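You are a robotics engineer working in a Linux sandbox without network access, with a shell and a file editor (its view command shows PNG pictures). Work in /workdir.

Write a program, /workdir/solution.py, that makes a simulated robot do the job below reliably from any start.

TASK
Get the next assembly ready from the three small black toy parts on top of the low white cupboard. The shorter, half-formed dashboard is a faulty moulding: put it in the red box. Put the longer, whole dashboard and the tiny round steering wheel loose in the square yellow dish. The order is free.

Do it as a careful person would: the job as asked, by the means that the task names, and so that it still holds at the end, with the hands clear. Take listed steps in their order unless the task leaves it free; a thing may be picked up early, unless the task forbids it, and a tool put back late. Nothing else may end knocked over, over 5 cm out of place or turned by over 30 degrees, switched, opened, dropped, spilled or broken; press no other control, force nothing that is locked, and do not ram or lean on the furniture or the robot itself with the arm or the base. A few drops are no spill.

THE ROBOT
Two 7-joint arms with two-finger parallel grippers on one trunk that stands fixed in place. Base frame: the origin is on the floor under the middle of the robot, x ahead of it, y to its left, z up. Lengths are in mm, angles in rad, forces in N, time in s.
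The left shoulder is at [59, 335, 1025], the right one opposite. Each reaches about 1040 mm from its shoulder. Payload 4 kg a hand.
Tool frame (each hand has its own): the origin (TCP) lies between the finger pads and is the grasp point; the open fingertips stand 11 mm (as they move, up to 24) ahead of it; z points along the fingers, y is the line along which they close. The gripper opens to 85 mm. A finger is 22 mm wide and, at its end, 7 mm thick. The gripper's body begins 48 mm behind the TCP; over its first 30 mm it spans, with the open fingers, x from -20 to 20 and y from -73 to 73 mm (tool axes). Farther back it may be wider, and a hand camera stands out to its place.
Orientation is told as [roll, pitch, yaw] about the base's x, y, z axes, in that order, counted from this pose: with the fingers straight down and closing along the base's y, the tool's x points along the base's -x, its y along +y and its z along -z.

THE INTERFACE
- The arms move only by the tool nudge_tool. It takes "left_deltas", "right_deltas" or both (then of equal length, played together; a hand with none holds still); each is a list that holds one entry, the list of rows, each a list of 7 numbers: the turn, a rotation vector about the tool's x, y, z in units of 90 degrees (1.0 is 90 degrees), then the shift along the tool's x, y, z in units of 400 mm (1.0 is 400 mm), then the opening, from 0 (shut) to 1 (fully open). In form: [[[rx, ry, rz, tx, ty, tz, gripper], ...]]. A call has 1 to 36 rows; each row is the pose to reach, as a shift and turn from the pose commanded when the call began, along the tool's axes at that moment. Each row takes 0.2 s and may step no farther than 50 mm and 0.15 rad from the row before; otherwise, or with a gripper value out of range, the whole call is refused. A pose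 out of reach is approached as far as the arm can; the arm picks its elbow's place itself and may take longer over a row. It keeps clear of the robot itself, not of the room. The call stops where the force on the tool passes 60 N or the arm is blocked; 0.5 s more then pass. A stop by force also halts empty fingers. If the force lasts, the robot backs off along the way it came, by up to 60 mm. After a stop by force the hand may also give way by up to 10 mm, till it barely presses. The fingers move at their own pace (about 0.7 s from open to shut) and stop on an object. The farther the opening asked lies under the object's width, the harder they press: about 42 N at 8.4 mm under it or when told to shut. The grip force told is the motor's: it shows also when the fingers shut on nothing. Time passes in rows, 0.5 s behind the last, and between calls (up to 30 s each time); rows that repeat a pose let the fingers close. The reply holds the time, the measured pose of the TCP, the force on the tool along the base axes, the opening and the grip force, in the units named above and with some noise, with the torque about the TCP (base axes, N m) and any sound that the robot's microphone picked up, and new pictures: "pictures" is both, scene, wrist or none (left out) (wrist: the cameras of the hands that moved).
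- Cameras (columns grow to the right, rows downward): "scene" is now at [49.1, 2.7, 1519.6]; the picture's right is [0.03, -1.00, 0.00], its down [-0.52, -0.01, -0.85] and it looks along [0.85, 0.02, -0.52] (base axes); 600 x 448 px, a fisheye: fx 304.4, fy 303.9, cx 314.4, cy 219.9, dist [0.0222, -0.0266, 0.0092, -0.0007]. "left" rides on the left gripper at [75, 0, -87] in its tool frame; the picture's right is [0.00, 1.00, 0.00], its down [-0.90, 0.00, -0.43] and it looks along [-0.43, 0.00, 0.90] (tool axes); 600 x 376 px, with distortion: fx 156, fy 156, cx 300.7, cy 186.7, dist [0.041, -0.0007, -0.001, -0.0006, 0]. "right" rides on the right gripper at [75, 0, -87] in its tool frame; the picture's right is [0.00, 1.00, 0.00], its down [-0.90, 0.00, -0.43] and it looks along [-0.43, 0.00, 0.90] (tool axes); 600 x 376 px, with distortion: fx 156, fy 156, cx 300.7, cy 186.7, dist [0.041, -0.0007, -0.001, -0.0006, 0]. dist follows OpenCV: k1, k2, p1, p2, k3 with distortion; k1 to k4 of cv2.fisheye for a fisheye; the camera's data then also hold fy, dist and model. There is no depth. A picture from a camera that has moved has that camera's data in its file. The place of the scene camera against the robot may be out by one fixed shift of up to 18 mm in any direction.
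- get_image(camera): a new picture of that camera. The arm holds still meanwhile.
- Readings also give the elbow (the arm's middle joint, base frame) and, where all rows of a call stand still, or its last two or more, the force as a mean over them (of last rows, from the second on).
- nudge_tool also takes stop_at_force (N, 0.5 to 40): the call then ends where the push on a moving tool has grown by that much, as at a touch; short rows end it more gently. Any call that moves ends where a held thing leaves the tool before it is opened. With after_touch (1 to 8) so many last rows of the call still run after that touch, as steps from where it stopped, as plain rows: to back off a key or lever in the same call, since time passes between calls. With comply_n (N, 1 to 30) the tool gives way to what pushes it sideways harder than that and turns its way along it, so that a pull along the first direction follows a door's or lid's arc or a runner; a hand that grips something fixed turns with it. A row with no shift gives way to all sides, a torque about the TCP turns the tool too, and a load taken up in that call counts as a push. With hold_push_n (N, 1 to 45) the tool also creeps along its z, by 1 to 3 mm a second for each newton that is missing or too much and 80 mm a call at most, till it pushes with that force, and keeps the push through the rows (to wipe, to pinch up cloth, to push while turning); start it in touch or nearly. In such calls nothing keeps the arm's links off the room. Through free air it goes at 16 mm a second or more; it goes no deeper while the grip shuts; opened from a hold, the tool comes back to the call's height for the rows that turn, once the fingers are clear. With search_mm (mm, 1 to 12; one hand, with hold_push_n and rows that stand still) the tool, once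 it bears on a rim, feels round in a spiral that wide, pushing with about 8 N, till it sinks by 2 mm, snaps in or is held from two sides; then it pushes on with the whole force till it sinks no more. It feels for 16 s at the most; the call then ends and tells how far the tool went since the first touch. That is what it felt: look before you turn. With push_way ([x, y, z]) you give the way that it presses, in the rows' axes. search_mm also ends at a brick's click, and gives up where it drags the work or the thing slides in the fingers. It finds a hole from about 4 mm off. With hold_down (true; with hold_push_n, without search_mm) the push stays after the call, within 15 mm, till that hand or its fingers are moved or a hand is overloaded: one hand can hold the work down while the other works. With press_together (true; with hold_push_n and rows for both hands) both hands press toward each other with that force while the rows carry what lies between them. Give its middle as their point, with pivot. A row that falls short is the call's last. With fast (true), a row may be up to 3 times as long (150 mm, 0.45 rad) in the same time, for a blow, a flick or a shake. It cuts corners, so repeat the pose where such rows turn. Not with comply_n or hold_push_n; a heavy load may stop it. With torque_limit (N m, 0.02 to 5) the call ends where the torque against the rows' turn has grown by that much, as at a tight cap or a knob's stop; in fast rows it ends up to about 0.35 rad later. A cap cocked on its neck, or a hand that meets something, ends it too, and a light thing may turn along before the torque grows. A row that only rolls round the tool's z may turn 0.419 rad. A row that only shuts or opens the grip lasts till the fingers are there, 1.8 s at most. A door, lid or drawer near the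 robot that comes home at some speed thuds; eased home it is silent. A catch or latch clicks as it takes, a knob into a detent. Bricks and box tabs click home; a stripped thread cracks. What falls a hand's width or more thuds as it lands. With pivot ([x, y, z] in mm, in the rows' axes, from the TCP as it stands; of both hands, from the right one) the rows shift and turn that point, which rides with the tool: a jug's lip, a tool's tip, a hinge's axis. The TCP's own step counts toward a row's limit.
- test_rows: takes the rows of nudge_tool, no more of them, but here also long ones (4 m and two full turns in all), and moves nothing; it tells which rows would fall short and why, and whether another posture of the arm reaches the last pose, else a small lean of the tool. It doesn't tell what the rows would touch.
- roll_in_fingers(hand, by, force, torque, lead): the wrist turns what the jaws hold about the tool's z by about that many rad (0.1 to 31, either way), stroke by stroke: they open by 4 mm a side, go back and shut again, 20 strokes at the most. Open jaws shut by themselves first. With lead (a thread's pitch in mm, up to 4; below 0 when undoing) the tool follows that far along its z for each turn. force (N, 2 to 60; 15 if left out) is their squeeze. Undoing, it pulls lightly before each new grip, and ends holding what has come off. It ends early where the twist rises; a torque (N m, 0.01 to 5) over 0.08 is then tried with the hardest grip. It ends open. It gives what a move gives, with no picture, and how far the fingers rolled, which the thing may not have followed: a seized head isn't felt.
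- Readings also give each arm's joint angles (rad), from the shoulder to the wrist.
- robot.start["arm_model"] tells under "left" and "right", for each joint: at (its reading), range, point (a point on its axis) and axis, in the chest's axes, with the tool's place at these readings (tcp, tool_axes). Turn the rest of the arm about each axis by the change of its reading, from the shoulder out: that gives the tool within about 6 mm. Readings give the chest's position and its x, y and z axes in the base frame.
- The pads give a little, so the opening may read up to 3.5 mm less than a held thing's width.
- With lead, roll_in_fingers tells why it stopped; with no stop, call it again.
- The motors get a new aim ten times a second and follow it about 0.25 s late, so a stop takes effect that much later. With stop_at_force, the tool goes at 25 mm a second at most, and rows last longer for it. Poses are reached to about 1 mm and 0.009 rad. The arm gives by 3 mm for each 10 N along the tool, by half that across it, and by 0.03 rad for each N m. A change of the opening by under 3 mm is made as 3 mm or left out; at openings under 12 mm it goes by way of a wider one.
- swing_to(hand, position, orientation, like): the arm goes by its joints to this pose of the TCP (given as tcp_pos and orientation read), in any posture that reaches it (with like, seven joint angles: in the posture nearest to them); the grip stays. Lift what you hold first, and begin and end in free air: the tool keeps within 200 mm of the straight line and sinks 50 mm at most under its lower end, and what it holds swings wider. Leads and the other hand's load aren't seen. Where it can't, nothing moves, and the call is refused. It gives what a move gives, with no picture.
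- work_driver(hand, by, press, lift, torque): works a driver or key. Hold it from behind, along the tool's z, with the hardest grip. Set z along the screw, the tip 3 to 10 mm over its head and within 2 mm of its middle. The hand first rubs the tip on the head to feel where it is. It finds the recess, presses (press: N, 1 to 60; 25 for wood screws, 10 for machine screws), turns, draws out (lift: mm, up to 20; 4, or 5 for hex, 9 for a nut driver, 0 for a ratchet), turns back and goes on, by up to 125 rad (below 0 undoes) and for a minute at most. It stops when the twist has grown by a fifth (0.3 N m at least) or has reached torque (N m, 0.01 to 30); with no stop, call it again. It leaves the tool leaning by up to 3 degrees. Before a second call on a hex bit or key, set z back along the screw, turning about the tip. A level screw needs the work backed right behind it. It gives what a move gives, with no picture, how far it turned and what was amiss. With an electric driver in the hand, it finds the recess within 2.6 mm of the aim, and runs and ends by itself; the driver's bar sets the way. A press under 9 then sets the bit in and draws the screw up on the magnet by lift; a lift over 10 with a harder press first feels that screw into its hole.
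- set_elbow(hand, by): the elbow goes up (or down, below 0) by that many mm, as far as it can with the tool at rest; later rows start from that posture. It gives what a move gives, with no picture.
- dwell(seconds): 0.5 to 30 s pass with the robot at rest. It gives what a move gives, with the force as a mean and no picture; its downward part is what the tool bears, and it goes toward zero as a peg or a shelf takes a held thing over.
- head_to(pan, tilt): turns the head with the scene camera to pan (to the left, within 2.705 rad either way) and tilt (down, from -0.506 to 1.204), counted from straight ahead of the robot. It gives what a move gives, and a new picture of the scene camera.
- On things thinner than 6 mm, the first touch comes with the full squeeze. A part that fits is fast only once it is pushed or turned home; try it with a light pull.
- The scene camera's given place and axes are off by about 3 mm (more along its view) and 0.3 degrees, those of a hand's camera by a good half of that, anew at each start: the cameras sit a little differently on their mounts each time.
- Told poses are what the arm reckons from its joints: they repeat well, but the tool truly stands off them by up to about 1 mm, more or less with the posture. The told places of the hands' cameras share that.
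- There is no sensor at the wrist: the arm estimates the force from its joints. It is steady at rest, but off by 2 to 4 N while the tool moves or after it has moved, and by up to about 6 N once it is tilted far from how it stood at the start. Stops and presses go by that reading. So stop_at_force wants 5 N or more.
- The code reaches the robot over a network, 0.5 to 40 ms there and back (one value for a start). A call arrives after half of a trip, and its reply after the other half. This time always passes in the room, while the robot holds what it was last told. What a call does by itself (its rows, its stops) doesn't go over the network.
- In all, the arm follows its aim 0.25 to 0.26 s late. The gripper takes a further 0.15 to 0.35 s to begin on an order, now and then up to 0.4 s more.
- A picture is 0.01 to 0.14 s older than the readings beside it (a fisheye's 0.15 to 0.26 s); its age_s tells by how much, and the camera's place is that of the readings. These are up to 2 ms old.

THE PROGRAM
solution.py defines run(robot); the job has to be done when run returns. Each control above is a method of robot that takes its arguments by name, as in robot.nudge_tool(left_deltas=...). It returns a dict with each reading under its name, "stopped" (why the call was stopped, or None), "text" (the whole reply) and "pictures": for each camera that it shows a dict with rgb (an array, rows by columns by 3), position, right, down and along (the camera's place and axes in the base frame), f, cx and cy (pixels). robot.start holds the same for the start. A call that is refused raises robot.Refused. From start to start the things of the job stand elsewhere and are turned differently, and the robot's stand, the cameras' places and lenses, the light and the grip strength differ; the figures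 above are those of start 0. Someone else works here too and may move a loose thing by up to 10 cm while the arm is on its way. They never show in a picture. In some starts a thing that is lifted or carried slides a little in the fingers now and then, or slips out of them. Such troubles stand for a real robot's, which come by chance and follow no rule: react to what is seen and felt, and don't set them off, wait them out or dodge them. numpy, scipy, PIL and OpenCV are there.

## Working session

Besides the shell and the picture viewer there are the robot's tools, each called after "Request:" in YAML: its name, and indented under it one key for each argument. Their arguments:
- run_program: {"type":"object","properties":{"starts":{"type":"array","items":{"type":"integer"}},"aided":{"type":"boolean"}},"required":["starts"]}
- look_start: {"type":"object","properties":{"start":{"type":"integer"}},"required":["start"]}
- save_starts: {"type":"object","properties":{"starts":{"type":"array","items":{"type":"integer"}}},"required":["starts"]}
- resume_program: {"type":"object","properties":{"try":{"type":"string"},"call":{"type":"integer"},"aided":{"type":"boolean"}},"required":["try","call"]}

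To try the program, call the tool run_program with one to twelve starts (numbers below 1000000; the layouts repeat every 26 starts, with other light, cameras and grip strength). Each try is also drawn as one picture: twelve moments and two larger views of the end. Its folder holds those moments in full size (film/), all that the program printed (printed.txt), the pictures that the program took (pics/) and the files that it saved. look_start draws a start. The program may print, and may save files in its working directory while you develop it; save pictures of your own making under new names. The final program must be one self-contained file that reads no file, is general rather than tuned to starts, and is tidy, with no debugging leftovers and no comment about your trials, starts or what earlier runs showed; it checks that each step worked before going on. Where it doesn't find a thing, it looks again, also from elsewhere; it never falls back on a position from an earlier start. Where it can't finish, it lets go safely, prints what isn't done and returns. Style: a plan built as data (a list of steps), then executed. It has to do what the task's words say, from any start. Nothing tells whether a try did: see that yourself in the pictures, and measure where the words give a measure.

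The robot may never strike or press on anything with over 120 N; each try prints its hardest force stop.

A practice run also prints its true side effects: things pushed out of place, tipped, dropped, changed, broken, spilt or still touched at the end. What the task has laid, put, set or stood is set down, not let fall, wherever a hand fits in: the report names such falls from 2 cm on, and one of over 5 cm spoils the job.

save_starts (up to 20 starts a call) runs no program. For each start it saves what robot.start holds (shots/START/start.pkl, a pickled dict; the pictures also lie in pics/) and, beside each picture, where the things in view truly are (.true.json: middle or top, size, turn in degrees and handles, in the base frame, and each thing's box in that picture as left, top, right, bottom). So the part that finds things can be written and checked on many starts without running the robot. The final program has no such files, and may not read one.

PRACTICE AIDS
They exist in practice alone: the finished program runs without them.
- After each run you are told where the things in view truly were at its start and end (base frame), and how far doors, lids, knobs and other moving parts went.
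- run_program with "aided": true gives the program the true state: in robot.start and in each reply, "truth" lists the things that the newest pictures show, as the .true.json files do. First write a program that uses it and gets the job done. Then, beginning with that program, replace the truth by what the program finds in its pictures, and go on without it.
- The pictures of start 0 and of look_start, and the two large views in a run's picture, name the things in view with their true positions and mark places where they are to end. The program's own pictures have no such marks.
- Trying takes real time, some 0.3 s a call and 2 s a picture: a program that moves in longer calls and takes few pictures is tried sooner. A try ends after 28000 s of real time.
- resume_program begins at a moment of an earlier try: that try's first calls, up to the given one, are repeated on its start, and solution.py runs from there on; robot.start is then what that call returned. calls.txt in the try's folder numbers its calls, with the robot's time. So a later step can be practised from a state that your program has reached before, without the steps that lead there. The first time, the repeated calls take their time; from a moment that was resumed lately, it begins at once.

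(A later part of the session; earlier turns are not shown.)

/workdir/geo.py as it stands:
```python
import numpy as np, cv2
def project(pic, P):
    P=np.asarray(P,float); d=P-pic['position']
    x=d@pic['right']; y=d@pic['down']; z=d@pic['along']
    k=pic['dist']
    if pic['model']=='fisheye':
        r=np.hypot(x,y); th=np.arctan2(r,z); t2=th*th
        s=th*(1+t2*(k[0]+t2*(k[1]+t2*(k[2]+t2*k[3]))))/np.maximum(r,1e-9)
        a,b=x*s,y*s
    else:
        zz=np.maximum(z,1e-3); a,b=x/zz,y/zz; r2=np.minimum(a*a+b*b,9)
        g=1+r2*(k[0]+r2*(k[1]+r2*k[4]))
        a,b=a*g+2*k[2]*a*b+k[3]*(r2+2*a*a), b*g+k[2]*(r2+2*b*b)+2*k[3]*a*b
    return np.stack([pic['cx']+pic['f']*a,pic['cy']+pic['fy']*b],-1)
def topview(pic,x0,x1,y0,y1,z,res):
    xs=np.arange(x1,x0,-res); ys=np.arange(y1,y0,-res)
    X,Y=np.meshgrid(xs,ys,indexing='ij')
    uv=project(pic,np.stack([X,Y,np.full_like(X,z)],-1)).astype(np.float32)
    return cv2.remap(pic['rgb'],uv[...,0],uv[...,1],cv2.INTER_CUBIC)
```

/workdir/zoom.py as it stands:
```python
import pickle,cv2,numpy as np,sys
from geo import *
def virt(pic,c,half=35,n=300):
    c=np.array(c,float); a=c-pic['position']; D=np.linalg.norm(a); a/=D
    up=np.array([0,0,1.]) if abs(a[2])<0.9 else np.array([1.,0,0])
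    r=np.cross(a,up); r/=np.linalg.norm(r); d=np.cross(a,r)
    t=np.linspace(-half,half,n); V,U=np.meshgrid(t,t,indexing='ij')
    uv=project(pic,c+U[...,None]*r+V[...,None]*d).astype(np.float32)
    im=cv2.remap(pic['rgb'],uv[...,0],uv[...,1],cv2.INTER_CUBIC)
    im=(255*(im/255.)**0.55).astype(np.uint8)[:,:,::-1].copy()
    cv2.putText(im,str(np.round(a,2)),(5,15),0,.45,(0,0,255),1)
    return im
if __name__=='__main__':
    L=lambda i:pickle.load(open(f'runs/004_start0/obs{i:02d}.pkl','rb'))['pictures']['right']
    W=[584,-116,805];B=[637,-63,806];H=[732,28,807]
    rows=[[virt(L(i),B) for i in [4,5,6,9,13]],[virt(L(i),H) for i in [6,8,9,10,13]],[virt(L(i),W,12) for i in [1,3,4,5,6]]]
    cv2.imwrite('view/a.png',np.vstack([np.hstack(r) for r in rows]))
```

View /workdir/view/a.png

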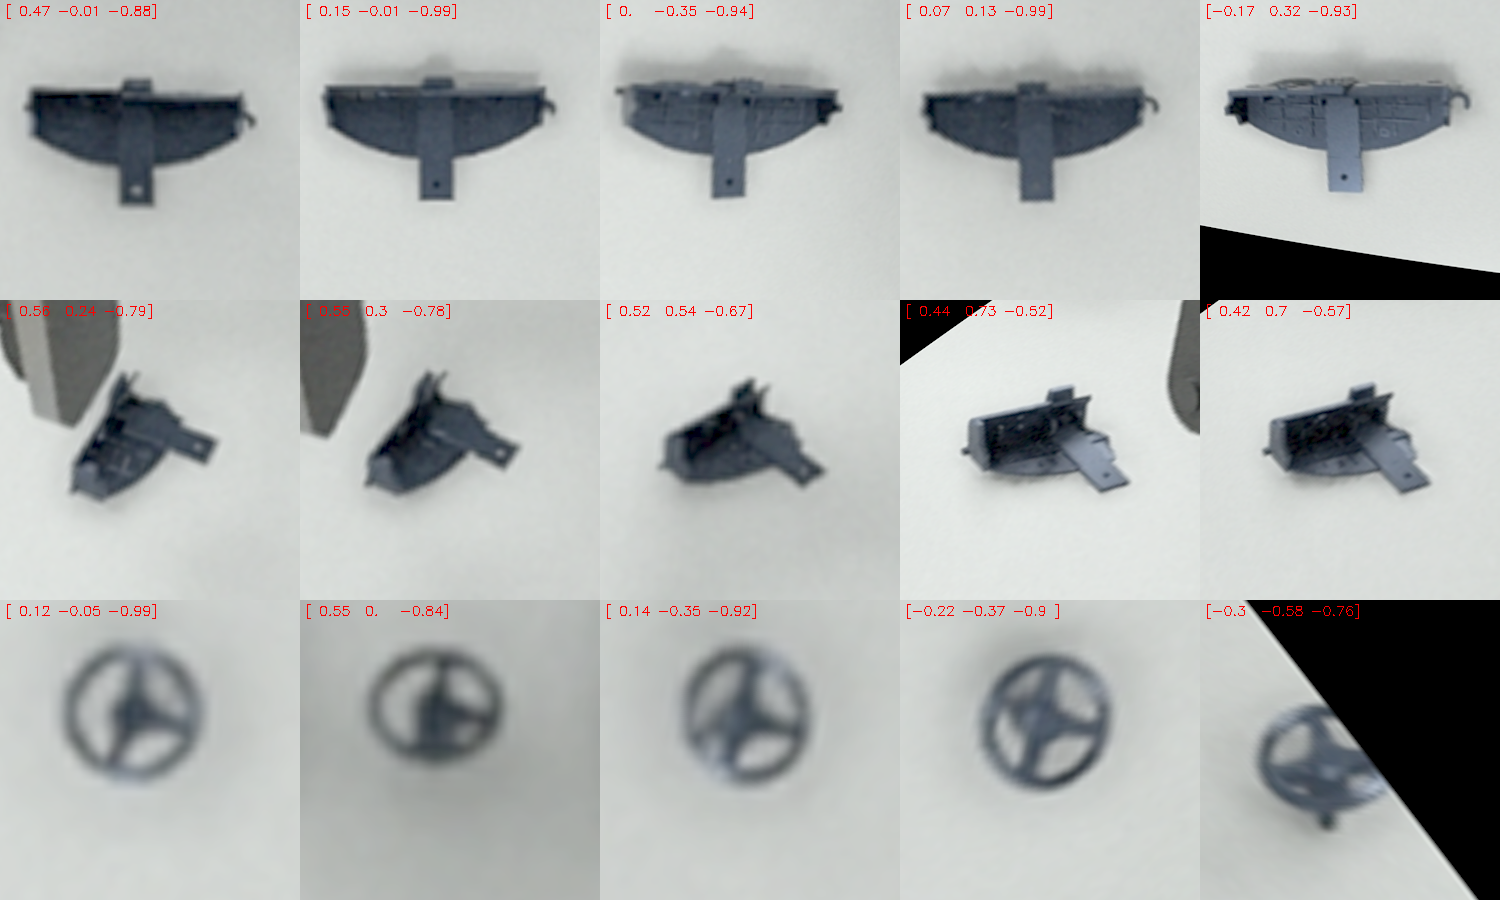

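```bash
cd /workdir; cat > lib_exp.py <<'E'
import numpy as np, pickle, json
from scipy.spatial.transform import Rotation as Rot
R0=np.diag([-1.,1.,-1.]); B=np.diag([1.,-1.,-1.]); rad=np.radians
def rot(rpy): return Rot.from_euler('xyz',rpy).as_matrix()@R0
def att(psi,th=0,ph=0): return Rot.from_euler('ZYX',[psi,-th,ph],degrees=True).as_matrix()@B
def tip(w): return 24.3-57.5+np.sqrt(57.5**2-(w/2-5.7)**2)
class A:
    def __init__(s,robot): s.r=robot; s.last=robot.start; s.open={'left':1.,'right':1.}; s.n=0; s.T={}
    def pose(s,h): return np.array(s.last[h+'_tcp_pos']), rot(s.last[h+'_orientation'])
    def go(s,h,p,R=None,op=None,step=40,hold=1,quiet=False,**kw):
        p0,Ra=s.pose(h)
        if R is None: R=Ra
        if p is None: p=p0
        if op is not None: s.open[h]=op/85
        d=Ra.T@(np.array(p,float)-p0); w=Rot.from_matrix(Ra.T@R).as_rotvec()
        n=max(1,int(np.ceil(max(np.linalg.norm(d)/step,np.linalg.norm(w)/0.14))))
        rows=[[*(w*i/n/(np.pi/2)),*(d*i/n/400),s.open[h]] for i in range(1,n+1)]
        rows+= [rows[-1]]*hold
        s.last=s.r.nudge_tool(**{h+'_deltas':[[list(map(float,r)) for r in rows]]},**kw)
        L=s.last
        if not quiet: print(h[0],np.round(p,1),'err',np.round(L[h+'_tcp_pos']-np.array(p),1),'F',L[h+'_ft_force'],'w',L[h+'_grip_width'],L[h+'_gripper_force'],'q',np.round(L[h+'_joint angles'],2),'el',np.round(L[h+'_elbow']),(L['stopped'] or '')[:20])
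        if L.get('pictures'):
            pickle.dump(L,open(f'obs{s.n:02d}.pkl','wb')); s.n+=1
            for t in L.get('truth',[]): s.T[t['name']]=t
        return L
E
cat lib_exp.py > solution.py; cat >> solution.py <<'E'
def run(robot):
    a=A(robot); h='right'
    a.go('left',[330,400,1050],att(-90),op=0)
    a.go('left',[330,400,1050],att(0))
    a.go('right',[330,-380,1050],att(90),op=0)
    a.go('right',[330,-380,1050],att(0))
    a.last=robot.head_to(pan=-0.1,tilt=0.75); pickle.dump(a.last,open('scene.pkl','wb'))
    a.go(h,[600,-100,1000],att(0,20),pictures='wrist')
    a.last=robot.set_elbow(hand=h,by=300); print(a.last[h+'_elbow'],a.last[h+'_joint angles'],a.last['stopped'])
    a.go(h,[750,-100,1000],att(0,20),pictures='wrist')
    a.go(h,[732-31,-23,870],att(0,25),pictures='wrist')
    a.go(h,[637-31,-113,870],att(0,25),pictures='wrist')
    a.go(h,[600,-60,900],att(90,0))
    # low views, camera under the hand
    H=np.array([732,-23,807.]); W=np.array([637,-113,807.])
    def low(c,psi,th,d,side):
        R=att(psi,th); u=np.array([np.cos(rad(psi)),np.sin(rad(psi)),0]); v=np.array([-u[1],u[0],0])
        p=c+u*d+v*side; p[2]=832
        a.go(h,p+[0,0,50],R); a.go(h,p,R,pictures='wrist'); a.go(h,p+[0,0,50],R)
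    low(H,180,-28,20,50)
    low(H,180,-28,20,-45)
    low(H,180,-28,-40,50)
    low(H,180,-28,-40,-55)
    low(W,180,-28,20,-60)
    low(W,180,-28,-40,-70)
    low(W,150,-20,-40,-70)
    a.go(h,[600,-100,1000],att(90))
E
```

```text
(no output)
```

Request:
run_program:
  starts: [4]
  aided: true

```text
start 4: the program ran to its end; ended at 56 s after 33 calls; force stops 0; side effects: none; picture: runs/005_start4/film.png
truly, at the start (base frame, mm): half-moulded toy dashboard middle [732.0, -23.0, 807.0], turned 0.0 degrees; red reject box middle [903.0, 4.0, 817.0], turned -112.0 degrees; bare toy dashboard middle [637.0, -113.0, 806.0], turned -89.0 degrees; yellow weighing dish middle [601.0, 238.0, 810.0], turned 33.0 degrees
truly, at the end (base frame, mm): half-moulded toy dashboard middle [732.0, -23.0, 807.0], turned 0.0 degrees; red reject box middle [903.0, 4.0, 817.0], turned -112.0 degrees; bare toy dashboard middle [637.0, -113.0, 806.0], turned -89.0 degrees; yellow weighing dish middle [601.0, 238.0, 810.0], turned 33.0 degrees; parts bin middle [740.0, -350.0, 862.0], turned -93.0 degrees; lot card middle [560.0, 510.0, 761.0], turned -94.0 degrees; tape dispenser middle [840.0, 170.0, 836.0], turned -80.0 degrees
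truly, parts that move: left supply cupboard door turns from 0 (shut) to 108 (open) degrees: 0 at the start, 0 to 0 on the way, 0 at the end
 F [0.4, -0.4, -1.2] w 0.0 20.6 q [ 0.28  1.1  -0.78  1.12  1.25  0.99  1.87] el [ 421. -233. 1218.] 
r [712.  22. 882.] err [ 0.8 -0.5  1.1] F [0.5, 0.9, -0.2] w 0.0 20.8 q [ 0.27  1.06 -0.85  1.07  1.22  1.08  1.94] el [ 412. -240. 1236.] 
r [772. -73. 882.] err [ 0.  -0.7 -1. ] F [-0.6, -0.9, 0.2] w 0.0 21.2 q [ 0.09  1.07 -0.86  1.05  1.18  1.01  2.13] el [ 426. -303. 1231.] 
r [772. -73. 832.] err [-0.5  0.3  0.3] F [0.3, -1.5, -0.8] w 0.0 21.0 q [ 0.09  1.13 -0.83  1.1   1.25  0.94  2.06] el [ 437. -303. 1209.] 
r [772. -73. 882.] err [0.8 0.5 0.5] F [-1.1, -0.1, 0.8] w 0.0 21.1 q [ 0.1   1.08 -0.87  1.03  1.18  1.03  2.14] el [ 427. -302. 1229.] 
r [772.  32. 882.] err [-0.1  0.  -1. ] F [-0.4, -1.6, -1.7] w 0.0 21.4 q [ 0.34  1.18 -0.85  0.73  1.19  1.15  2.16] el [ 428. -208. 1189.] 
r [772.  32. 832.] err [0.4 0.  0. ] F [-0.4, -0.3, 0.3] w 0.0 21.7 q [ 0.33  1.23 -0.81  0.79  1.21  1.06  2.09] el [ 435. -208. 1171.] 
r [772.  32. 882.] err [-0.9 -0.2  0.1] F [-2.0, 1.0, -1.2] w 0.0 20.9 q [ 0.33  1.17 -0.84  0.74  1.16  1.14  2.18] el [ 427. -211. 1192.] 
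r [617. -53. 882.] err [-0.2  0.3 -0.5] F [0.8, -0.4, -0.6] w 0.0 20.8 q [ 0.11  0.83 -0.84  1.6   1.27  0.92  1.65] el [ 367. -304. 1311.] 
r [617. -53. 832.] err [ 0.6  0.4 -0.1] F [-0.1, 0.7, 0.2] w 0.0 21.1 q [ 0.14  0.9  -0.77  1.64  1.38  0.84  1.54] el [ 384. -291. 1291.] 
r [617. -53. 882.] err [-0.2 -0.5  0.5] F [-1.1, -1.1, -1.8] w 0.0 20.8 q [ 0.1   0.83 -0.85  1.6   1.28  0.91  1.66] el [ 367. -306. 1312.] 
r [677. -43. 882.] err [ 0.2 -0.1 -0.8] F [-0.4, -1.2, -1.1] w 0.0 20.8 q [ 0.12  0.93 -0.84  1.37  1.22  0.96  1.84] el [ 394. -296. 1279.] 
r [677. -43. 832.] err [-0.4  0.3  0.4] F [-1.8, -0.9, -2.1] w 0.0 20.7 q [ 0.14  0.99 -0.79  1.42  1.33  0.89  1.72] el [ 407. -287. 1258.] 
r [677. -43. 882.] err [ 0.9 -0.1 -0.1] F [0.5, -1.6, -1.2] w 0.0 21.1 q [ 0.12  0.93 -0.84  1.38  1.23  0.96  1.84] el [ 393. -298. 1280.] 
r [706.6 -72.4 882. ] err [-0.4 -0.1  0. ] F [-0.9, 0.5, -0.1] w 0.0 21.4 q [ 0.24  1.05 -0.76  0.95  1.02  1.3   1.68] el [ 414. -252. 1238.] 
r [706.6 -72.4 832. ] err [-0.1  0.3  0.6] F [0.0, -0.8, -1.3] w 0.0 21.3 q [ 0.23  1.11 -0.75  1.    1.07  1.22  1.62] el [ 427. -252. 1216.] 
r [706.6 -72.4 882. ] err [-0.  -0.4 -0.1] F [0.4, 0.0, 0.2] w 0.0 21.0 q [ 0.22  1.05 -0.78  0.95  1.02  1.3   1.69] el [ 416. -256. 1237.] 
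r [ 600 -100 1000] err [-0.3  0.6 -0.1] F [0.8, 0.4, 1.0] w 0.0 21.5 q [ 0.09  0.83 -0.81  0.95  0.57  1.55  0.85] el [ 366. -310. 1313.]
```

```bash
cd /workdir; head -12 runs/005_start4/printed.txt | cut -c1-160; python3 - <<'E'
import pickle,cv2,numpy as np
from zoom import *
L=lambda i:pickle.load(open(f'runs/005_start4/obs{i:02d}.pkl','rb'))['pictures']['right']
B=[637,-113,806];H=[732,-23,807]
rows=[[virt(L(i),H,28,320) for i in [2,4,5,6,7]],[virt(L(i),B,35,320) for i in [3,5,8,9,10]]]
a=np.vstack([np.hstack(r) for r in rows])
sc=pickle.load(open('runs/005_start4/scene.pkl','rb'))['pictures']['scene']['rgb']
b=np.hstack([sc[40:416,50:450],L(0)['rgb'],L(1)['rgb']])[:,:,::-1]
cv2.imwrite('view/a.png',np.vstack([a,b]))
E
```

```text
l [ 330  400 1050] err [-0.4 -0.1  0.3] F [0.5, -1.6, 1.8] w 0.0 15.4 q [-0.47 -0.05 -0.2   1.9  -0.01  1.3   1.85] el [  36.  324. 1445.] 
l [ 330  400 1050] err [0.1 0.  0.1] F [0.1, -1.1, -0.9] w 0.0 15.1 q [-0.5  -0.05 -0.23  1.89 -0.01  1.3   0.28] el [  38.  324. 1445.] 
r [ 330 -380 1050] err [-0.4 -0.4  0. ] F [0.4, -1.2, 1.3] w 0.0 21.0 q [-0.53 -0.06 -0.32  1.9  -0.02  1.3   1.79] el [  33. -321. 1445.] 
r [ 330 -380 1050] err [-0.1 -0.1 -0.1] F [-1.2, 0.2, -0.6] w 0.0 20.9 q [-0.57 -0.06 -0.36  1.9  -0.02  1.3   0.22] el [  34. -320. 1445.] 
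r [ 600 -100 1000] err [0.3 0.9 0.8] F [-1.0, -3.0, -0.7] w 0.0 20.9 q [ 0.18  0.54 -0.51  1.42  0.54  1.   -0.83] el [ 271. -299. 1388.] 
[259.0, -282.0, 1393.0] [0.265, 0.511, -0.358, 1.422, 0.435, 0.97, -0.756] None
r [ 750 -100 1000] err [-0.3 -0.2 -0.7] F [-0.5, -0.5, -0.9] w 0.0 21.4 q [ 0.26  0.87 -0.32  0.76  0.42  1.24 -0.52] el [ 370. -252. 1298.] 
r [701 -23 870] err [0.4 1.3 1.1] F [0.3, -0.9, 0.0] w 0.0 21.2 q [ 0.45  0.87 -0.18  1.21  0.54  0.75 -0.88] el [ 351. -195. 1298.] 
r [ 606 -113  870] err [ 0.2 -1.4  0. ] F [-1.3, -0.1, 1.3] w 0.0 21.0 q [ 0.38  0.62 -0.14  1.72  0.62  0.49 -0.98] el [ 289. -244. 1367.] 
r [600 -60 900] err [ 0.2 -0.1 -0.3] F [-0.6, -0.8, 0.1] w 0.0 20.7 q [ 0.14  0.94 -0.78  1.07  0.62  1.34  0.74] el [ 395. -289. 1276.] 
r [712. -73. 882.] err [-0.2  0.8 -0.7] F [-0.5, -0.8, -0.6] w 0.0 20.6 q [ 0.06  0.97 -0.87  1.3   1.23  0.97  1.95] el [ 405. -317. 1266.] 
r [712. -73. 832.] err [ 0.6 -0.2  0.4] F [0.0, -2.9, 0.4] w 0.0 20.7 q [ 0.07  1.02 -0.8   1.35  1.3   0.87  1.84] el [ 416. -311. 1248.] 
```

View /workdir/view/a.png

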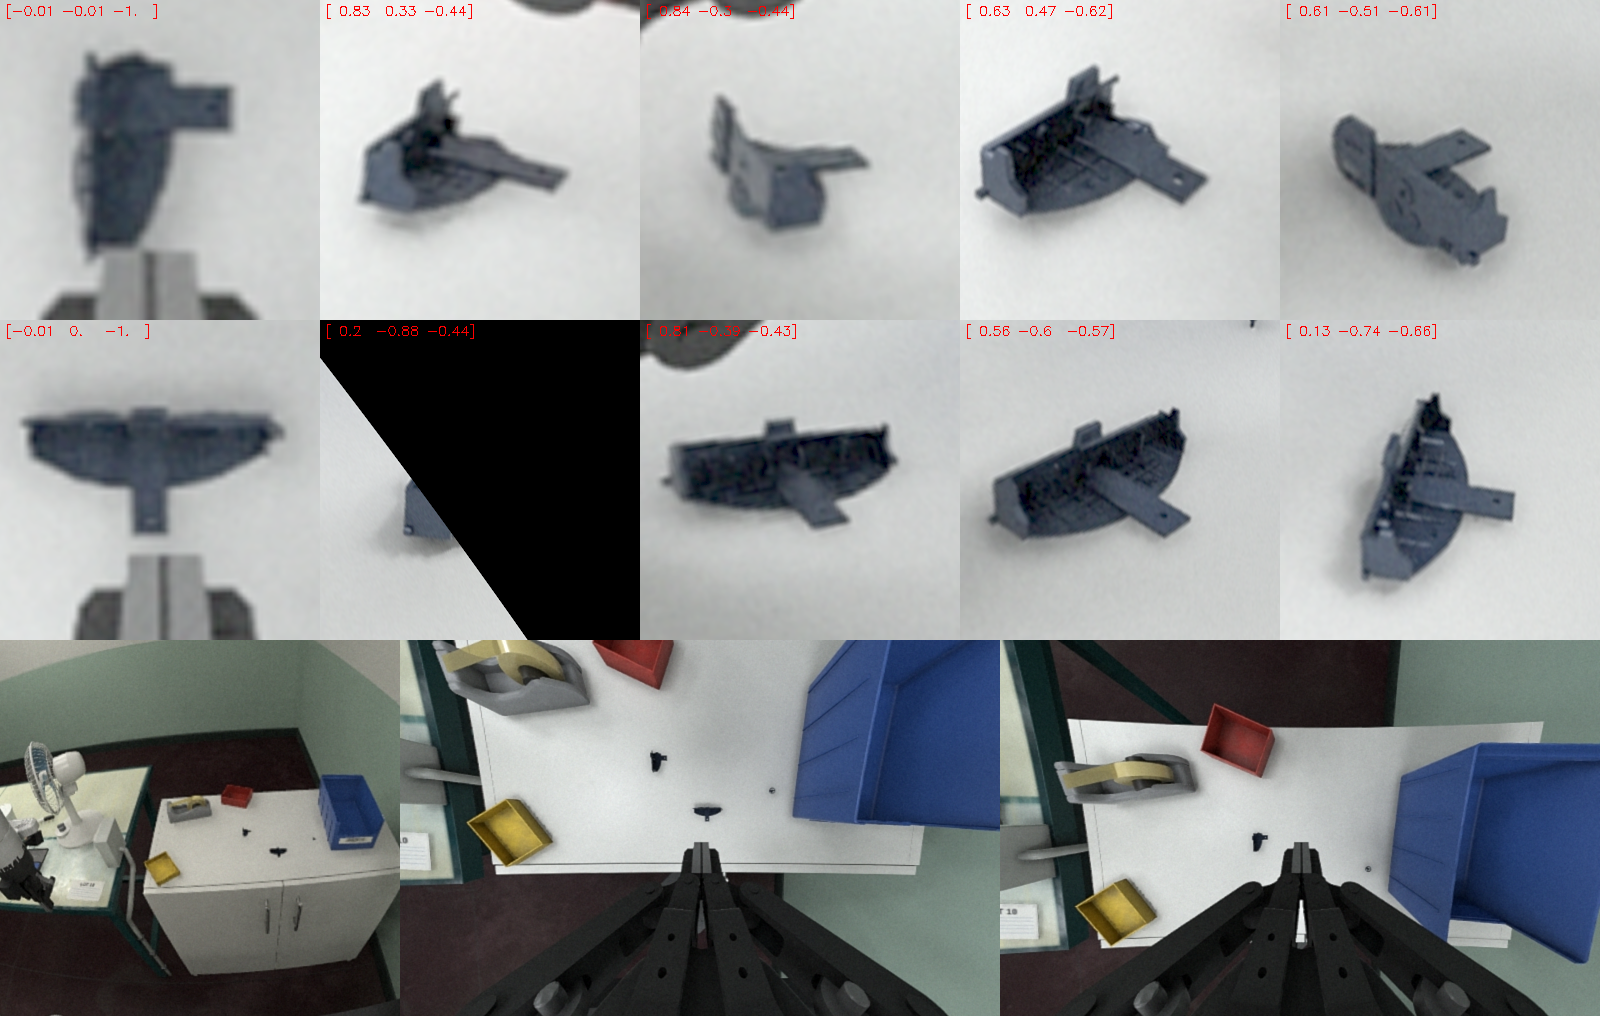

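```bash
cd /workdir; cat >> lib_exp.py <<'E'
def tcp_for(P,R,w,clear,zc):
    """TCP so that pads cover P at height zc with the lowest pad corner clear above 800"""
    ex,ey,ez=R.T
    th=np.arcsin(ex[2]); h=max(zc-clear,0.5)
    t=abs(np.tan(th))+1e-6; sg=1 if th>=0 else -1
    mid=0.5*(-h*t+min(h/t,22/np.cos(th)-h*t))
    u=np.array([ex[0],ex[1],0]); u/=np.linalg.norm(u)
    corner=np.array([P[0],P[1],800+clear+abs(ey[2])*(w/2+7.5)])-sg*mid*u
    return corner+sg*11*ex-tip(w)*ez
def park(a):
    a.go('left',[330,400,1050],att(-90),op=20,quiet=True); a.go('left',[330,400,1050],att(0),quiet=True)
    a.go('right',[330,-380,1050],att(90),op=20,quiet=True); a.go('right',[330,-380,1050],att(0),quiet=True)
def trial(a,h,name,rel,th,off,w,op,clear,zc,shut=0,ph=0,home=None):
    t=a.T[name]; y=rad(t['yaw']); c=np.array(t['centre'])
    u=np.array([np.cos(y),np.sin(y),0]); v=np.array([-u[1],u[0],0])
    P=c+off[0]*u+off[1]*v; R=att(t['yaw']+rel,th,ph); p=tcp_for(P,R,w,clear,zc)
    a.go(h,p+[0,0,45],R,op=op,hold=3,quiet=True)
    a.go(h,p,R,step=15,hold=2,quiet=True); e=a.last[h+'_tcp_pos']-p
    f0=a.last[h+'_ft_force']
    a.go(h,p,R,op=shut,hold=5,quiet=True,pictures='wrist'); w1=a.last[h+'_grip_width']; t1=a.T[name]; f1=a.last[h+'_ft_force']
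    a.go(h,p+[0,0,25],R,step=10,quiet=True)
    a.go(h,p+[-40,30,25],R,quiet=True)
    a.go(h,p+[0,0,25],R,quiet=True,pictures='wrist'); w2=a.last[h+'_grip_width']; t2=a.T[name]; g=a.last[h+'_gripper_force']
    a.go(h,p+[0,0,1],R,step=10,quiet=True)
    a.go(h,p+[0,0,1],R,op=min(85,w2+10),hold=4,quiet=True)
    a.go(h,p+[0,0,45]-10*R[:,2],R,step=15,quiet=True,pictures='wrist'); t3=a.T[name]
    f=lambda t:f"{np.array(t['centre']).astype(int)} {t['yaw']:.0f} {t['tilt']}"
    print(name[:4],'rel',rel,'th',th,'off',off,'clear',clear,'ez %.1f'%e[2],'Fz',f0[2],f1[2],'|',f(t),'| shut',w1,f(t1),'| up',w2,g,f(t2),'| down',f(t3),flush=True)
H='half-moulded toy dashboard'; W='bare toy dashboard'; S='toy steering wheel'
E
cat lib_exp.py > solution.py; cat >> solution.py <<'E'
def run(robot):
    a=A(robot); h='right'
    park(a)
    a.go(h,[600,-100,1000],att(0,20),pictures='wrist',quiet=True)
    trial(a,h,H,90,0,(0,6),35,50,2.5,8)
    trial(a,h,H,90,25,(0,8),35,50,2,8)
    trial(a,h,H,0,25,(9,0),27,42,0.5,3)
    trial(a,h,H,0,25,(9,0),27,42,2.5,5)
    trial(a,h,H,0,25,(0,0),20,42,1.5,4)
    trial(a,h,H,0,40,(3,0),20,42,1.5,5)
    trial(a,h,H,0,10,(5,0),27,42,1,4)
    a.go(h,[600,-100,1000],att(0,20),pictures='wrist',quiet=True)
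E
```

```text
(no output)
```

Request:
run_program:
  starts: [4]
  aided: true

```text
start 4: the program ran to its end; ended at 108 s after 69 calls; force stops 0; side effects: none; picture: runs/006_start4/film.png
truly, at the start (base frame, mm): half-moulded toy dashboard middle [732.0, -23.0, 807.0], turned 0.0 degrees; red reject box middle [903.0, 4.0, 817.0], turned -112.0 degrees; bare toy dashboard middle [637.0, -113.0, 806.0], turned -89.0 degrees; yellow weighing dish middle [601.0, 238.0, 810.0], turned 33.0 degrees
truly, at the end (base frame, mm): half-moulded toy dashboard middle [741.0, -57.0, 807.0], turned -9.0 degrees; red reject box middle [903.0, 4.0, 817.0], turned -112.0 degrees; bare toy dashboard middle [637.0, -113.0, 806.0], turned -89.0 degrees; yellow weighing dish middle [601.0, 238.0, 810.0], turned 33.0 degrees; toy steering wheel middle [680.0, -230.0, 805.0], turned -94.0 degrees; parts bin middle [740.0, -350.0, 862.0], turned -93.0 degrees; lot card middle [560.0, 510.0, 761.0], turned -94.0 degrees; tape dispenser middle [840.0, 170.0, 836.0], turned -80.0 degrees
truly, parts that move: left supply cupboard door turns from 0 (shut) to 108 (open) degrees: 0 at the start, 0 to 0 on the way, 0 at the end
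half rel 90 th 0 off (0, 6) clear 2.5 ez 34.5 Fz 0.1 0.8 | [732 -23 807] 0 83 | shut 0.0 [732 -23 807] 0 83 | up 0.0 20.5 [732 -23 807] 0 83 | down [735 -23 807] -1 83
half rel 90 th 25 off (0, 8) clear 2 ez 0.2 Fz 0.7 0.5 | [735 -23 807] -1 83 | shut 35.4 [735 -23 807] -1 84 | up 34.3 26.1 [735 -22 831] 1 84 | down [736 -22 807] 1 87
half rel 0 th 25 off (9, 0) clear 0.5 ez 0.4 Fz -0.7 -0.4 | [736 -22 807] 1 87 | shut 27.9 [736 -22 808] 0 89 | up 27.9 25.7 [735 -22 833] 0 90 | down [736 -22 807] 0 87
half rel 0 th 25 off (9, 0) clear 2.5 ez 0.1 Fz -0.2 -0.1 | [736 -22 807] 0 87 | shut 27.9 [736 -22 808] 0 89 | up 27.9 25.9 [736 -23 833] 1 88 | down [736 -23 807] 1 87
half rel 0 th 25 off (0, 0) clear 1.5 ez -0.9 Fz 1.3 4.2 | [736 -23 807] 1 87 | shut 3.7 [736 -33 807] 0 84 | up 3.7 21.3 [735 -34 828] -1 85 | down [737 -34 807] -3 87
half rel 0 th 40 off (3, 0) clear 1.5 ez -0.2 Fz -0.7 1.9 | [737 -34 807] -3 87 | shut 3.7 [738 -44 806] -5 81 | up 3.7 21.8 [738 -45 827] -5 81 | down [740 -44 807] -6 87
half rel 0 th 10 off (5, 0) clear 1 ez 0.1 Fz -0.9 -0.2 | [740 -44 807] -6 87 | shut 27.5 [739 -44 808] -6 89 | up 27.5 26.0 [740 -44 833] -6 89 | down [741 -57 807] -9 87
```

```bash
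cd /workdir; python3 - <<'E'
import pickle,cv2,numpy as np
L=lambda i:pickle.load(open(f'runs/006_start4/obs{i:02d}.pkl','rb'))
def crop(i):
    o=L(i); im=o['pictures']['right']['rgb'][150:270,230:370]
    im=cv2.resize((255*(im/255.)**0.6).astype(np.uint8),None,fx=2,fy=2,interpolation=cv2.INTER_CUBIC)[:,:,::-1].copy()
    cv2.putText(im,str(i),(5,15),0,.5,(0,0,255),1); return im
cols=[np.vstack([crop(1+3*t+k) for k in range(3)]) for t in range(1,7)]
cv2.imwrite('view/a.png',np.hstack(cols))
for i in (19,20,21): print(L(i)['right_tcp_pos'],L(i)['right_grip_width'],L(i)['right_joint angles'])
E
```

```text
[743.4, -44.8, 826.9] 27.5 [0.415, 1.162, -0.058, 0.602, 0.15, 1.23, -0.583]
[743.8, -44.6, 851.3] 27.5 [0.417, 1.143, -0.054, 0.569, 0.147, 1.281, -0.569]
[742.4, -44.6, 881.2] 38.1 [0.419, 1.124, -0.051, 0.513, 0.138, 1.356, -0.564]
```

View /workdir/view/a.png

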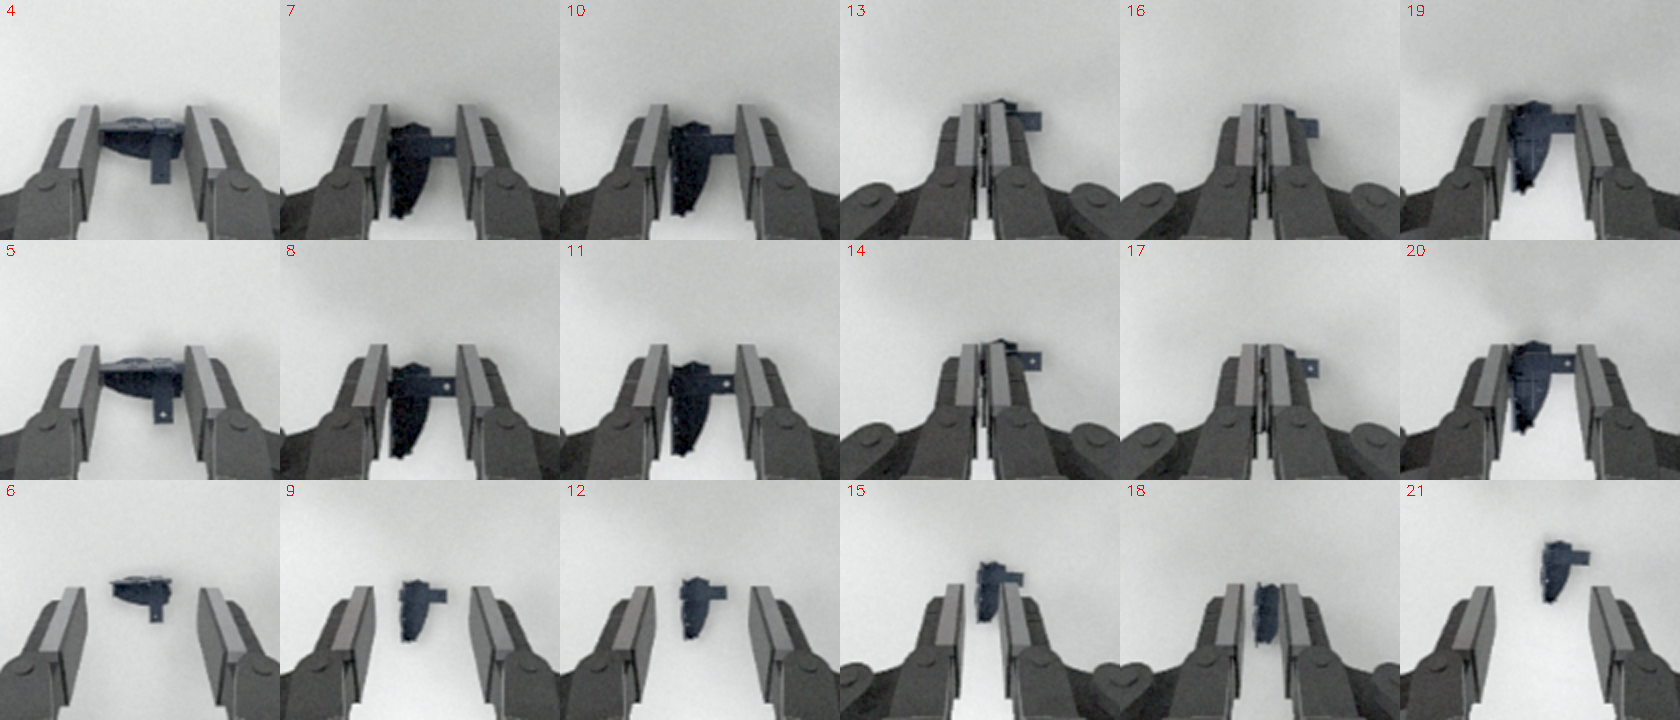

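```bash
cd /workdir; cat lib_exp.py > solution.py; cat >> solution.py <<'E'
def run(robot):
    import random
    a=A(robot); h='right'
    park(a)
    a.go(h,[600,-100,1000],att(0,20),pictures='wrist',quiet=True)
    ch=random.choice
    trial(a,h,H,0,ch([20,30,42]),(9,0),27,42,ch([1,2,3]),3)
    a.go(h,[637,-113,880],att(0,10),quiet=True)
    trial(a,h,W,90,ch([0,15,30]),(0,ch([6,8,10])),55,70,ch([1.5,3]),6)
    trial(a,h,W,0,ch([0,15,30]),(0,0),27,42,ch([1.5,2.5]),3)
    a.go(h,[637,-63,880],att(0,10),quiet=True,pictures='wrist')
    if S not in a.T: a.go(h,[720,-23,900],att(0,20),quiet=True,pictures='wrist')
    for k in range(3):
        a.T[S]['yaw']=0
        trial(a,h,S,ch([0,20,-20]),ch([15,25,35]),(0,0),11,24,ch([1,2,3]),8)
    a.go(h,[700,-100,950],att(0,20),op=8,pictures='wrist',quiet=True)
    for n,th in [('red reject box',35),('yellow weighing dish',20)]:
        c=np.array(a.T[n]['centre']); R=att(15,th); p=tcp_for(c,R,8,0,0.5)
        a.go(h,p+[0,0,70],R,quiet=True); a.go(h,p+[0,0,12],R,quiet=True); a.go(h,p-[0,0,4],R,step=1,hold=0,stop_at_force=6,quiet=True)
        print(n,'floor',np.round(a.last[h+'_tcp_pos']-p,1),(a.last['stopped'] or '')[:30])
        a.go(h,p+[0,0,70],R,quiet=True)
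    R=att(0,20); p=tcp_for([690,-30,0],R,8,0,0.5)
    a.go(h,p+[0,0,70],R,quiet=True); a.go(h,p+[0,0,12],R,quiet=True); a.go(h,p-[0,0,4],R,step=1,hold=0,stop_at_force=6,quiet=True)
    print('top',np.round(a.last[h+'_tcp_pos']-p,1),(a.last['stopped'] or '')[:30])
    a.go(h,p+[0,0,70],R,quiet=True)
    a.go(h,[600,-100,1000],att(0,20),pictures='wrist',quiet=True)
E
```

```text
(no output)
```

Request:
run_program:
  starts: [14,40,66]
  aided: true

```text
start 14: the program ran to its end; ended at 133 s after 75 calls; force stops 0; side effects: short shot is still touched; picture: runs/007_start14/film.png
truly, at the start (base frame, mm): half-moulded toy dashboard middle [732.0, -23.0, 807.0], turned 0.0 degrees; red reject box middle [861.0, -42.0, 817.0], turned 64.0 degrees; bare toy dashboard middle [637.0, -113.0, 806.0], turned -89.0 degrees; yellow weighing dish middle [640.0, 124.0, 810.0], turned 68.0 degrees
truly, at the end (base frame, mm): half-moulded toy dashboard middle [636.0, -108.0, 980.0], turned 0.0 degrees; red reject box middle [876.0, 15.0, 817.0], turned 63.0 degrees; bare toy dashboard middle [636.0, -115.0, 806.0], turned -89.0 degrees; yellow weighing dish middle [640.0, 124.0, 810.0], turned 68.0 degrees; parts bin middle [740.0, -350.0, 862.0], turned -93.0 degrees; lot card middle [560.0, 510.0, 761.0], turned -94.0 degrees; tape dispenser middle [840.0, 170.0, 836.0], turned -80.0 degrees
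truly, parts that move: left supply cupboard door turns from 0 (shut) to 108 (open) degrees: 0 at the start, 0 to 0 on the way, 0 at the end; right supply cupboard door turns from 0 (shut) to 108 (open) degrees: 0 at the start, 0 to 0 on the way, 0 at the end
half rel 0 th 42 off (9, 0) clear 1 ez -0.1 Fz 0.5 -0.6 | [732 -23 807] 0 83 | shut 3.5 [728 -35 808] 2 89 | up 3.5 23.4 [728 -35 831] 2 89 | down [727 -37 807] 1 87
bare rel 90 th 30 off (0, 8) clear 1.5 ez 0.1 Fz -0.2 1.1 | [ 637 -113  806] -89 86 | shut 52.0 [ 637 -114  806] -88 85 | up 52.0 26.8 [ 636 -115  830] -88 85 | down [ 637 -115  806] -89 86
bare rel 0 th 30 off (0, 0) clear 2.5 ez 0.3 Fz 0.3 1.7 | [ 637 -115  806] -89 86 | shut 28.0 [ 637 -115  807] -90 91 | up 28.0 27.5 [ 637 -115  832] -90 91 | down [ 636 -115  806] -89 86
toy  rel 0 th 25 off (0, 0) clear 3 ez -0.8 Fz -0.9 0.0 | [751 -85 805] 0 0 | shut 11.2 [751 -85 805] -121 1 | up 11.2 28.0 [751 -86 829] -121 0 | down [750 -84 805] -122 0
toy  rel 0 th 25 off (0, 0) clear 1 ez -0.4 Fz -2.7 -1.0 | [750 -84 805] 0 0 | shut 11.2 [751 -84 805] -122 4 | up 11.2 28.1 [751 -85 830] -122 4 | down [751 -84 803] -140 60
toy  rel -20 th 25 off (0, 0) clear 2 ez -0.5 Fz 0.4 5.5 | [751 -84 803] 0 60 | shut 1.3 [751 -84 803] 0 60 | up 1.3 19.7 [751 -84 803] 0 60 | down [749 -89 803] -173 60
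red reject box floor [ 0.9 -0.2  1.8] stopped in row 18 (right hand)
yellow weighing dish floor [0.7 0.2 1.9] stopped in row 14 (right hand)
top [ 0.1 -0.3 -0.2] stopped in row 16 (right hand)

start 40: the program ran to its end; ended at 129 s after 75 calls; force stops 0; side effects: none; picture: runs/007_start40/film.png
truly, at the start (base frame, mm): half-moulded toy dashboard middle [732.0, -23.0, 807.0], turned 0.0 degrees; red reject box middle [861.0, -42.0, 817.0], turned 64.0 degrees; bare toy dashboard middle [637.0, -113.0, 806.0], turned -89.0 degrees; yellow weighing dish middle [640.0, 124.0, 810.0], turned 68.0 degrees
truly, at the end (base frame, mm): half-moulded toy dashboard middle [728.0, -35.0, 807.0], turned 7.0 degrees; red reject box middle [859.0, -142.0, 817.0], turned 64.0 degrees; bare toy dashboard middle [635.0, -114.0, 806.0], turned -88.0 degrees; yellow weighing dish middle [640.0, 124.0, 810.0], turned 68.0 degrees; toy steering wheel middle [799.0, -160.0, 803.0], turned 131.0 degrees; parts bin middle [740.0, -350.0, 862.0], turned -93.0 degrees; lot card middle [560.0, 510.0, 761.0], turned -94.0 degrees; tape dispenser middle [840.0, 170.0, 836.0], turned -80.0 degrees
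truly, parts that move: right supply cupboard door turns from 0 (shut) to 108 (open) degrees: 0 at the start, 0 to 0 on the way, 0 at the end; left supply cupboard door turns from 0 (shut) to 108 (open) degrees: 0 at the start, 0 to 0 on the way, 0 at the end
half rel 0 th 30 off (9, 0) clear 2 ez -0.5 Fz 1.1 2.8 | [732 -23 807] 0 83 | shut 3.5 [727 -34 809] 3 88 | up 3.5 26.0 [726 -35 832] 4 88 | down [726 -34 807] 3 87
bare rel 90 th 0 off (0, 6) clear 3 ez 0.5 Fz 0.8 1.1 | [ 637 -113  806] -89 86 | shut 52.0 [ 637 -114  807] -89 89 | up 52.0 30.2 [ 637 -115  832] -89 89 | down [ 635 -114  806] -88 86
bare rel 0 th 0 off (0, 0) clear 1.5 ez -0.4 Fz 2.6 2.2 | [ 635 -114  806] -88 86 | shut 28.5 [ 635 -115  807] -89 92 | up 28.5 31.3 [ 635 -115  832] -89 91 | down [ 635 -114  806] -88 86
toy  rel 0 th 15 off (0, 0) clear 3 ez 0.2 Fz 1.9 1.6 | [751 -85 805] 0 0 | shut 11.2 [751 -85 805] -121 4 | up 11.2 30.4 [750 -84 830] -121 4 | down [752 -86 803] -73 60
toy  rel 0 th 25 off (0, 0) clear 1 ez -0.2 Fz 1.1 1.0 | [752 -86 803] 0 60 | shut 0.0 [ 767 -127  803] 64 60 | up 0.0 24.9 [ 767 -127  803] 64 60 | down [ 767 -127  803] 64 60
toy  rel 20 th 15 off (0, 0) clear 1 ez -0.0 Fz 0.2 3.2 | [ 767 -127  803] 0 60 | shut 1.2 [ 776 -118  806] 20 90 | up 0.0 25.3 [ 799 -160  803] 131 60 | down [ 799 -160  803] 131 60
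red reject box floor [ 1.1 -0.1  1.7] 
yellow weighing dish floor [ 0.8 -0.1  2. ] stopped in row 17 (right hand)
top [-0.   0.5 -0.3] stopped in row 18 (right hand)

start 66: the program ran to its end; ended at 129 s after 75 calls; force stops 0; side effects: none; picture: runs/007_start66/film.png
truly, at the start (base frame, mm): half-moulded toy dashboard middle [732.0, -22.0, 807.0], turned 0.0 degrees; red reject box middle [861.0, -42.0, 817.0], turned 64.0 degrees; bare toy dashboard middle [637.0, -113.0, 806.0], turned -89.0 degrees; yellow weighing dish middle [640.0, 124.0, 810.0], turned 68.0 degrees; lot card middle [560.0, 510.0, 761.0], turned -94.0 degrees; tape dispenser middle [840.0, 170.0, 836.0], turned -80.0 degrees; parts bin middle [740.0, -350.0, 862.0], turned -93.0 degrees
truly, at the end (base frame, mm): half-moulded toy dashboard middle [734.0, -35.0, 807.0], turned 1.0 degrees; red reject box middle [861.0, -42.0, 817.0], turned 64.0 degrees; bare toy dashboard middle [635.0, -115.0, 806.0], turned -90.0 degrees; yellow weighing dish middle [641.0, 124.0, 810.0], turned 68.0 degrees; toy steering wheel middle [757.0, -90.0, 803.0], turned -122.0 degrees; parts bin middle [740.0, -350.0, 862.0], turned -93.0 degrees; lot card middle [560.0, 510.0, 761.0], turned -94.0 degrees; tape dispenser middle [840.0, 170.0, 836.0], turned -80.0 degrees
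truly, parts that move: left supply cupboard door turns from 0 (shut) to 108 (open) degrees: 0 at the start, 0 to 0 on the way, 0 at the end; right supply cupboard door turns from 0 (shut) to 108 (open) degrees: 0 at the start, 0 to 0 on the way, 0 at the end
half rel 0 th 42 off (9, 0) clear 1 ez 0.2 Fz -0.5 3.3 | [732 -22 807] 0 83 | shut 3.6 [735 -32 808] 0 89 | up 3.6 31.1 [733 -34 825] 0 88 | down [734 -35 807] 1 87
bare rel 90 th 30 off (0, 8) clear 1.5 ez -0.1 Fz -3.2 -2.7 | [ 637 -113  806] -89 86 | shut 52.1 [ 637 -115  806] -89 86 | up 51.7 34.7 [ 637 -115  829] -89 86 | down [ 637 -115  806] -89 86
bare rel 0 th 15 off (0, 0) clear 2.5 ez 0.2 Fz -1.6 -1.4 | [ 637 -115  806] -89 86 | shut 27.9 [ 637 -114  807] -90 91 | up 27.9 36.0 [ 637 -114  831] -91 91 | down [ 635 -115  806] -90 86
toy  rel -20 th 35 off (0, 0) clear 2 ez -0.2 Fz -2.8 -1.8 | [751 -85 805] 0 0 | shut 10.7 [751 -85 805] -122 3 | up 10.7 35.8 [751 -86 830] -122 3 | down [752 -85 805] -122 0
toy  rel 20 th 25 off (0, 0) clear 3 ez -0.6 Fz -0.2 -0.5 | [752 -85 805] 0 0 | shut 10.7 [752 -85 805] -122 1 | up 10.7 35.7 [752 -85 830] -122 0 | down [758 -90 803] -121 60
toy  rel -20 th 35 off (0, 0) clear 2 ez 0.3 Fz -2.2 -2.2 | [758 -90 803] 0 60 | shut 10.7 [757 -90 803] -121 59 | up 10.7 36.0 [757 -89 828] -122 59 | down [757 -90 803] -122 60
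red reject box floor [0.3 0.  1.8] stopped in row 18 (right hand)
yellow weighing dish floor [1.5 0.3 1.7] stopped in row 17 (right hand)
top [-0.   0.1 -0.1] stopped in row 15 (right hand)
```

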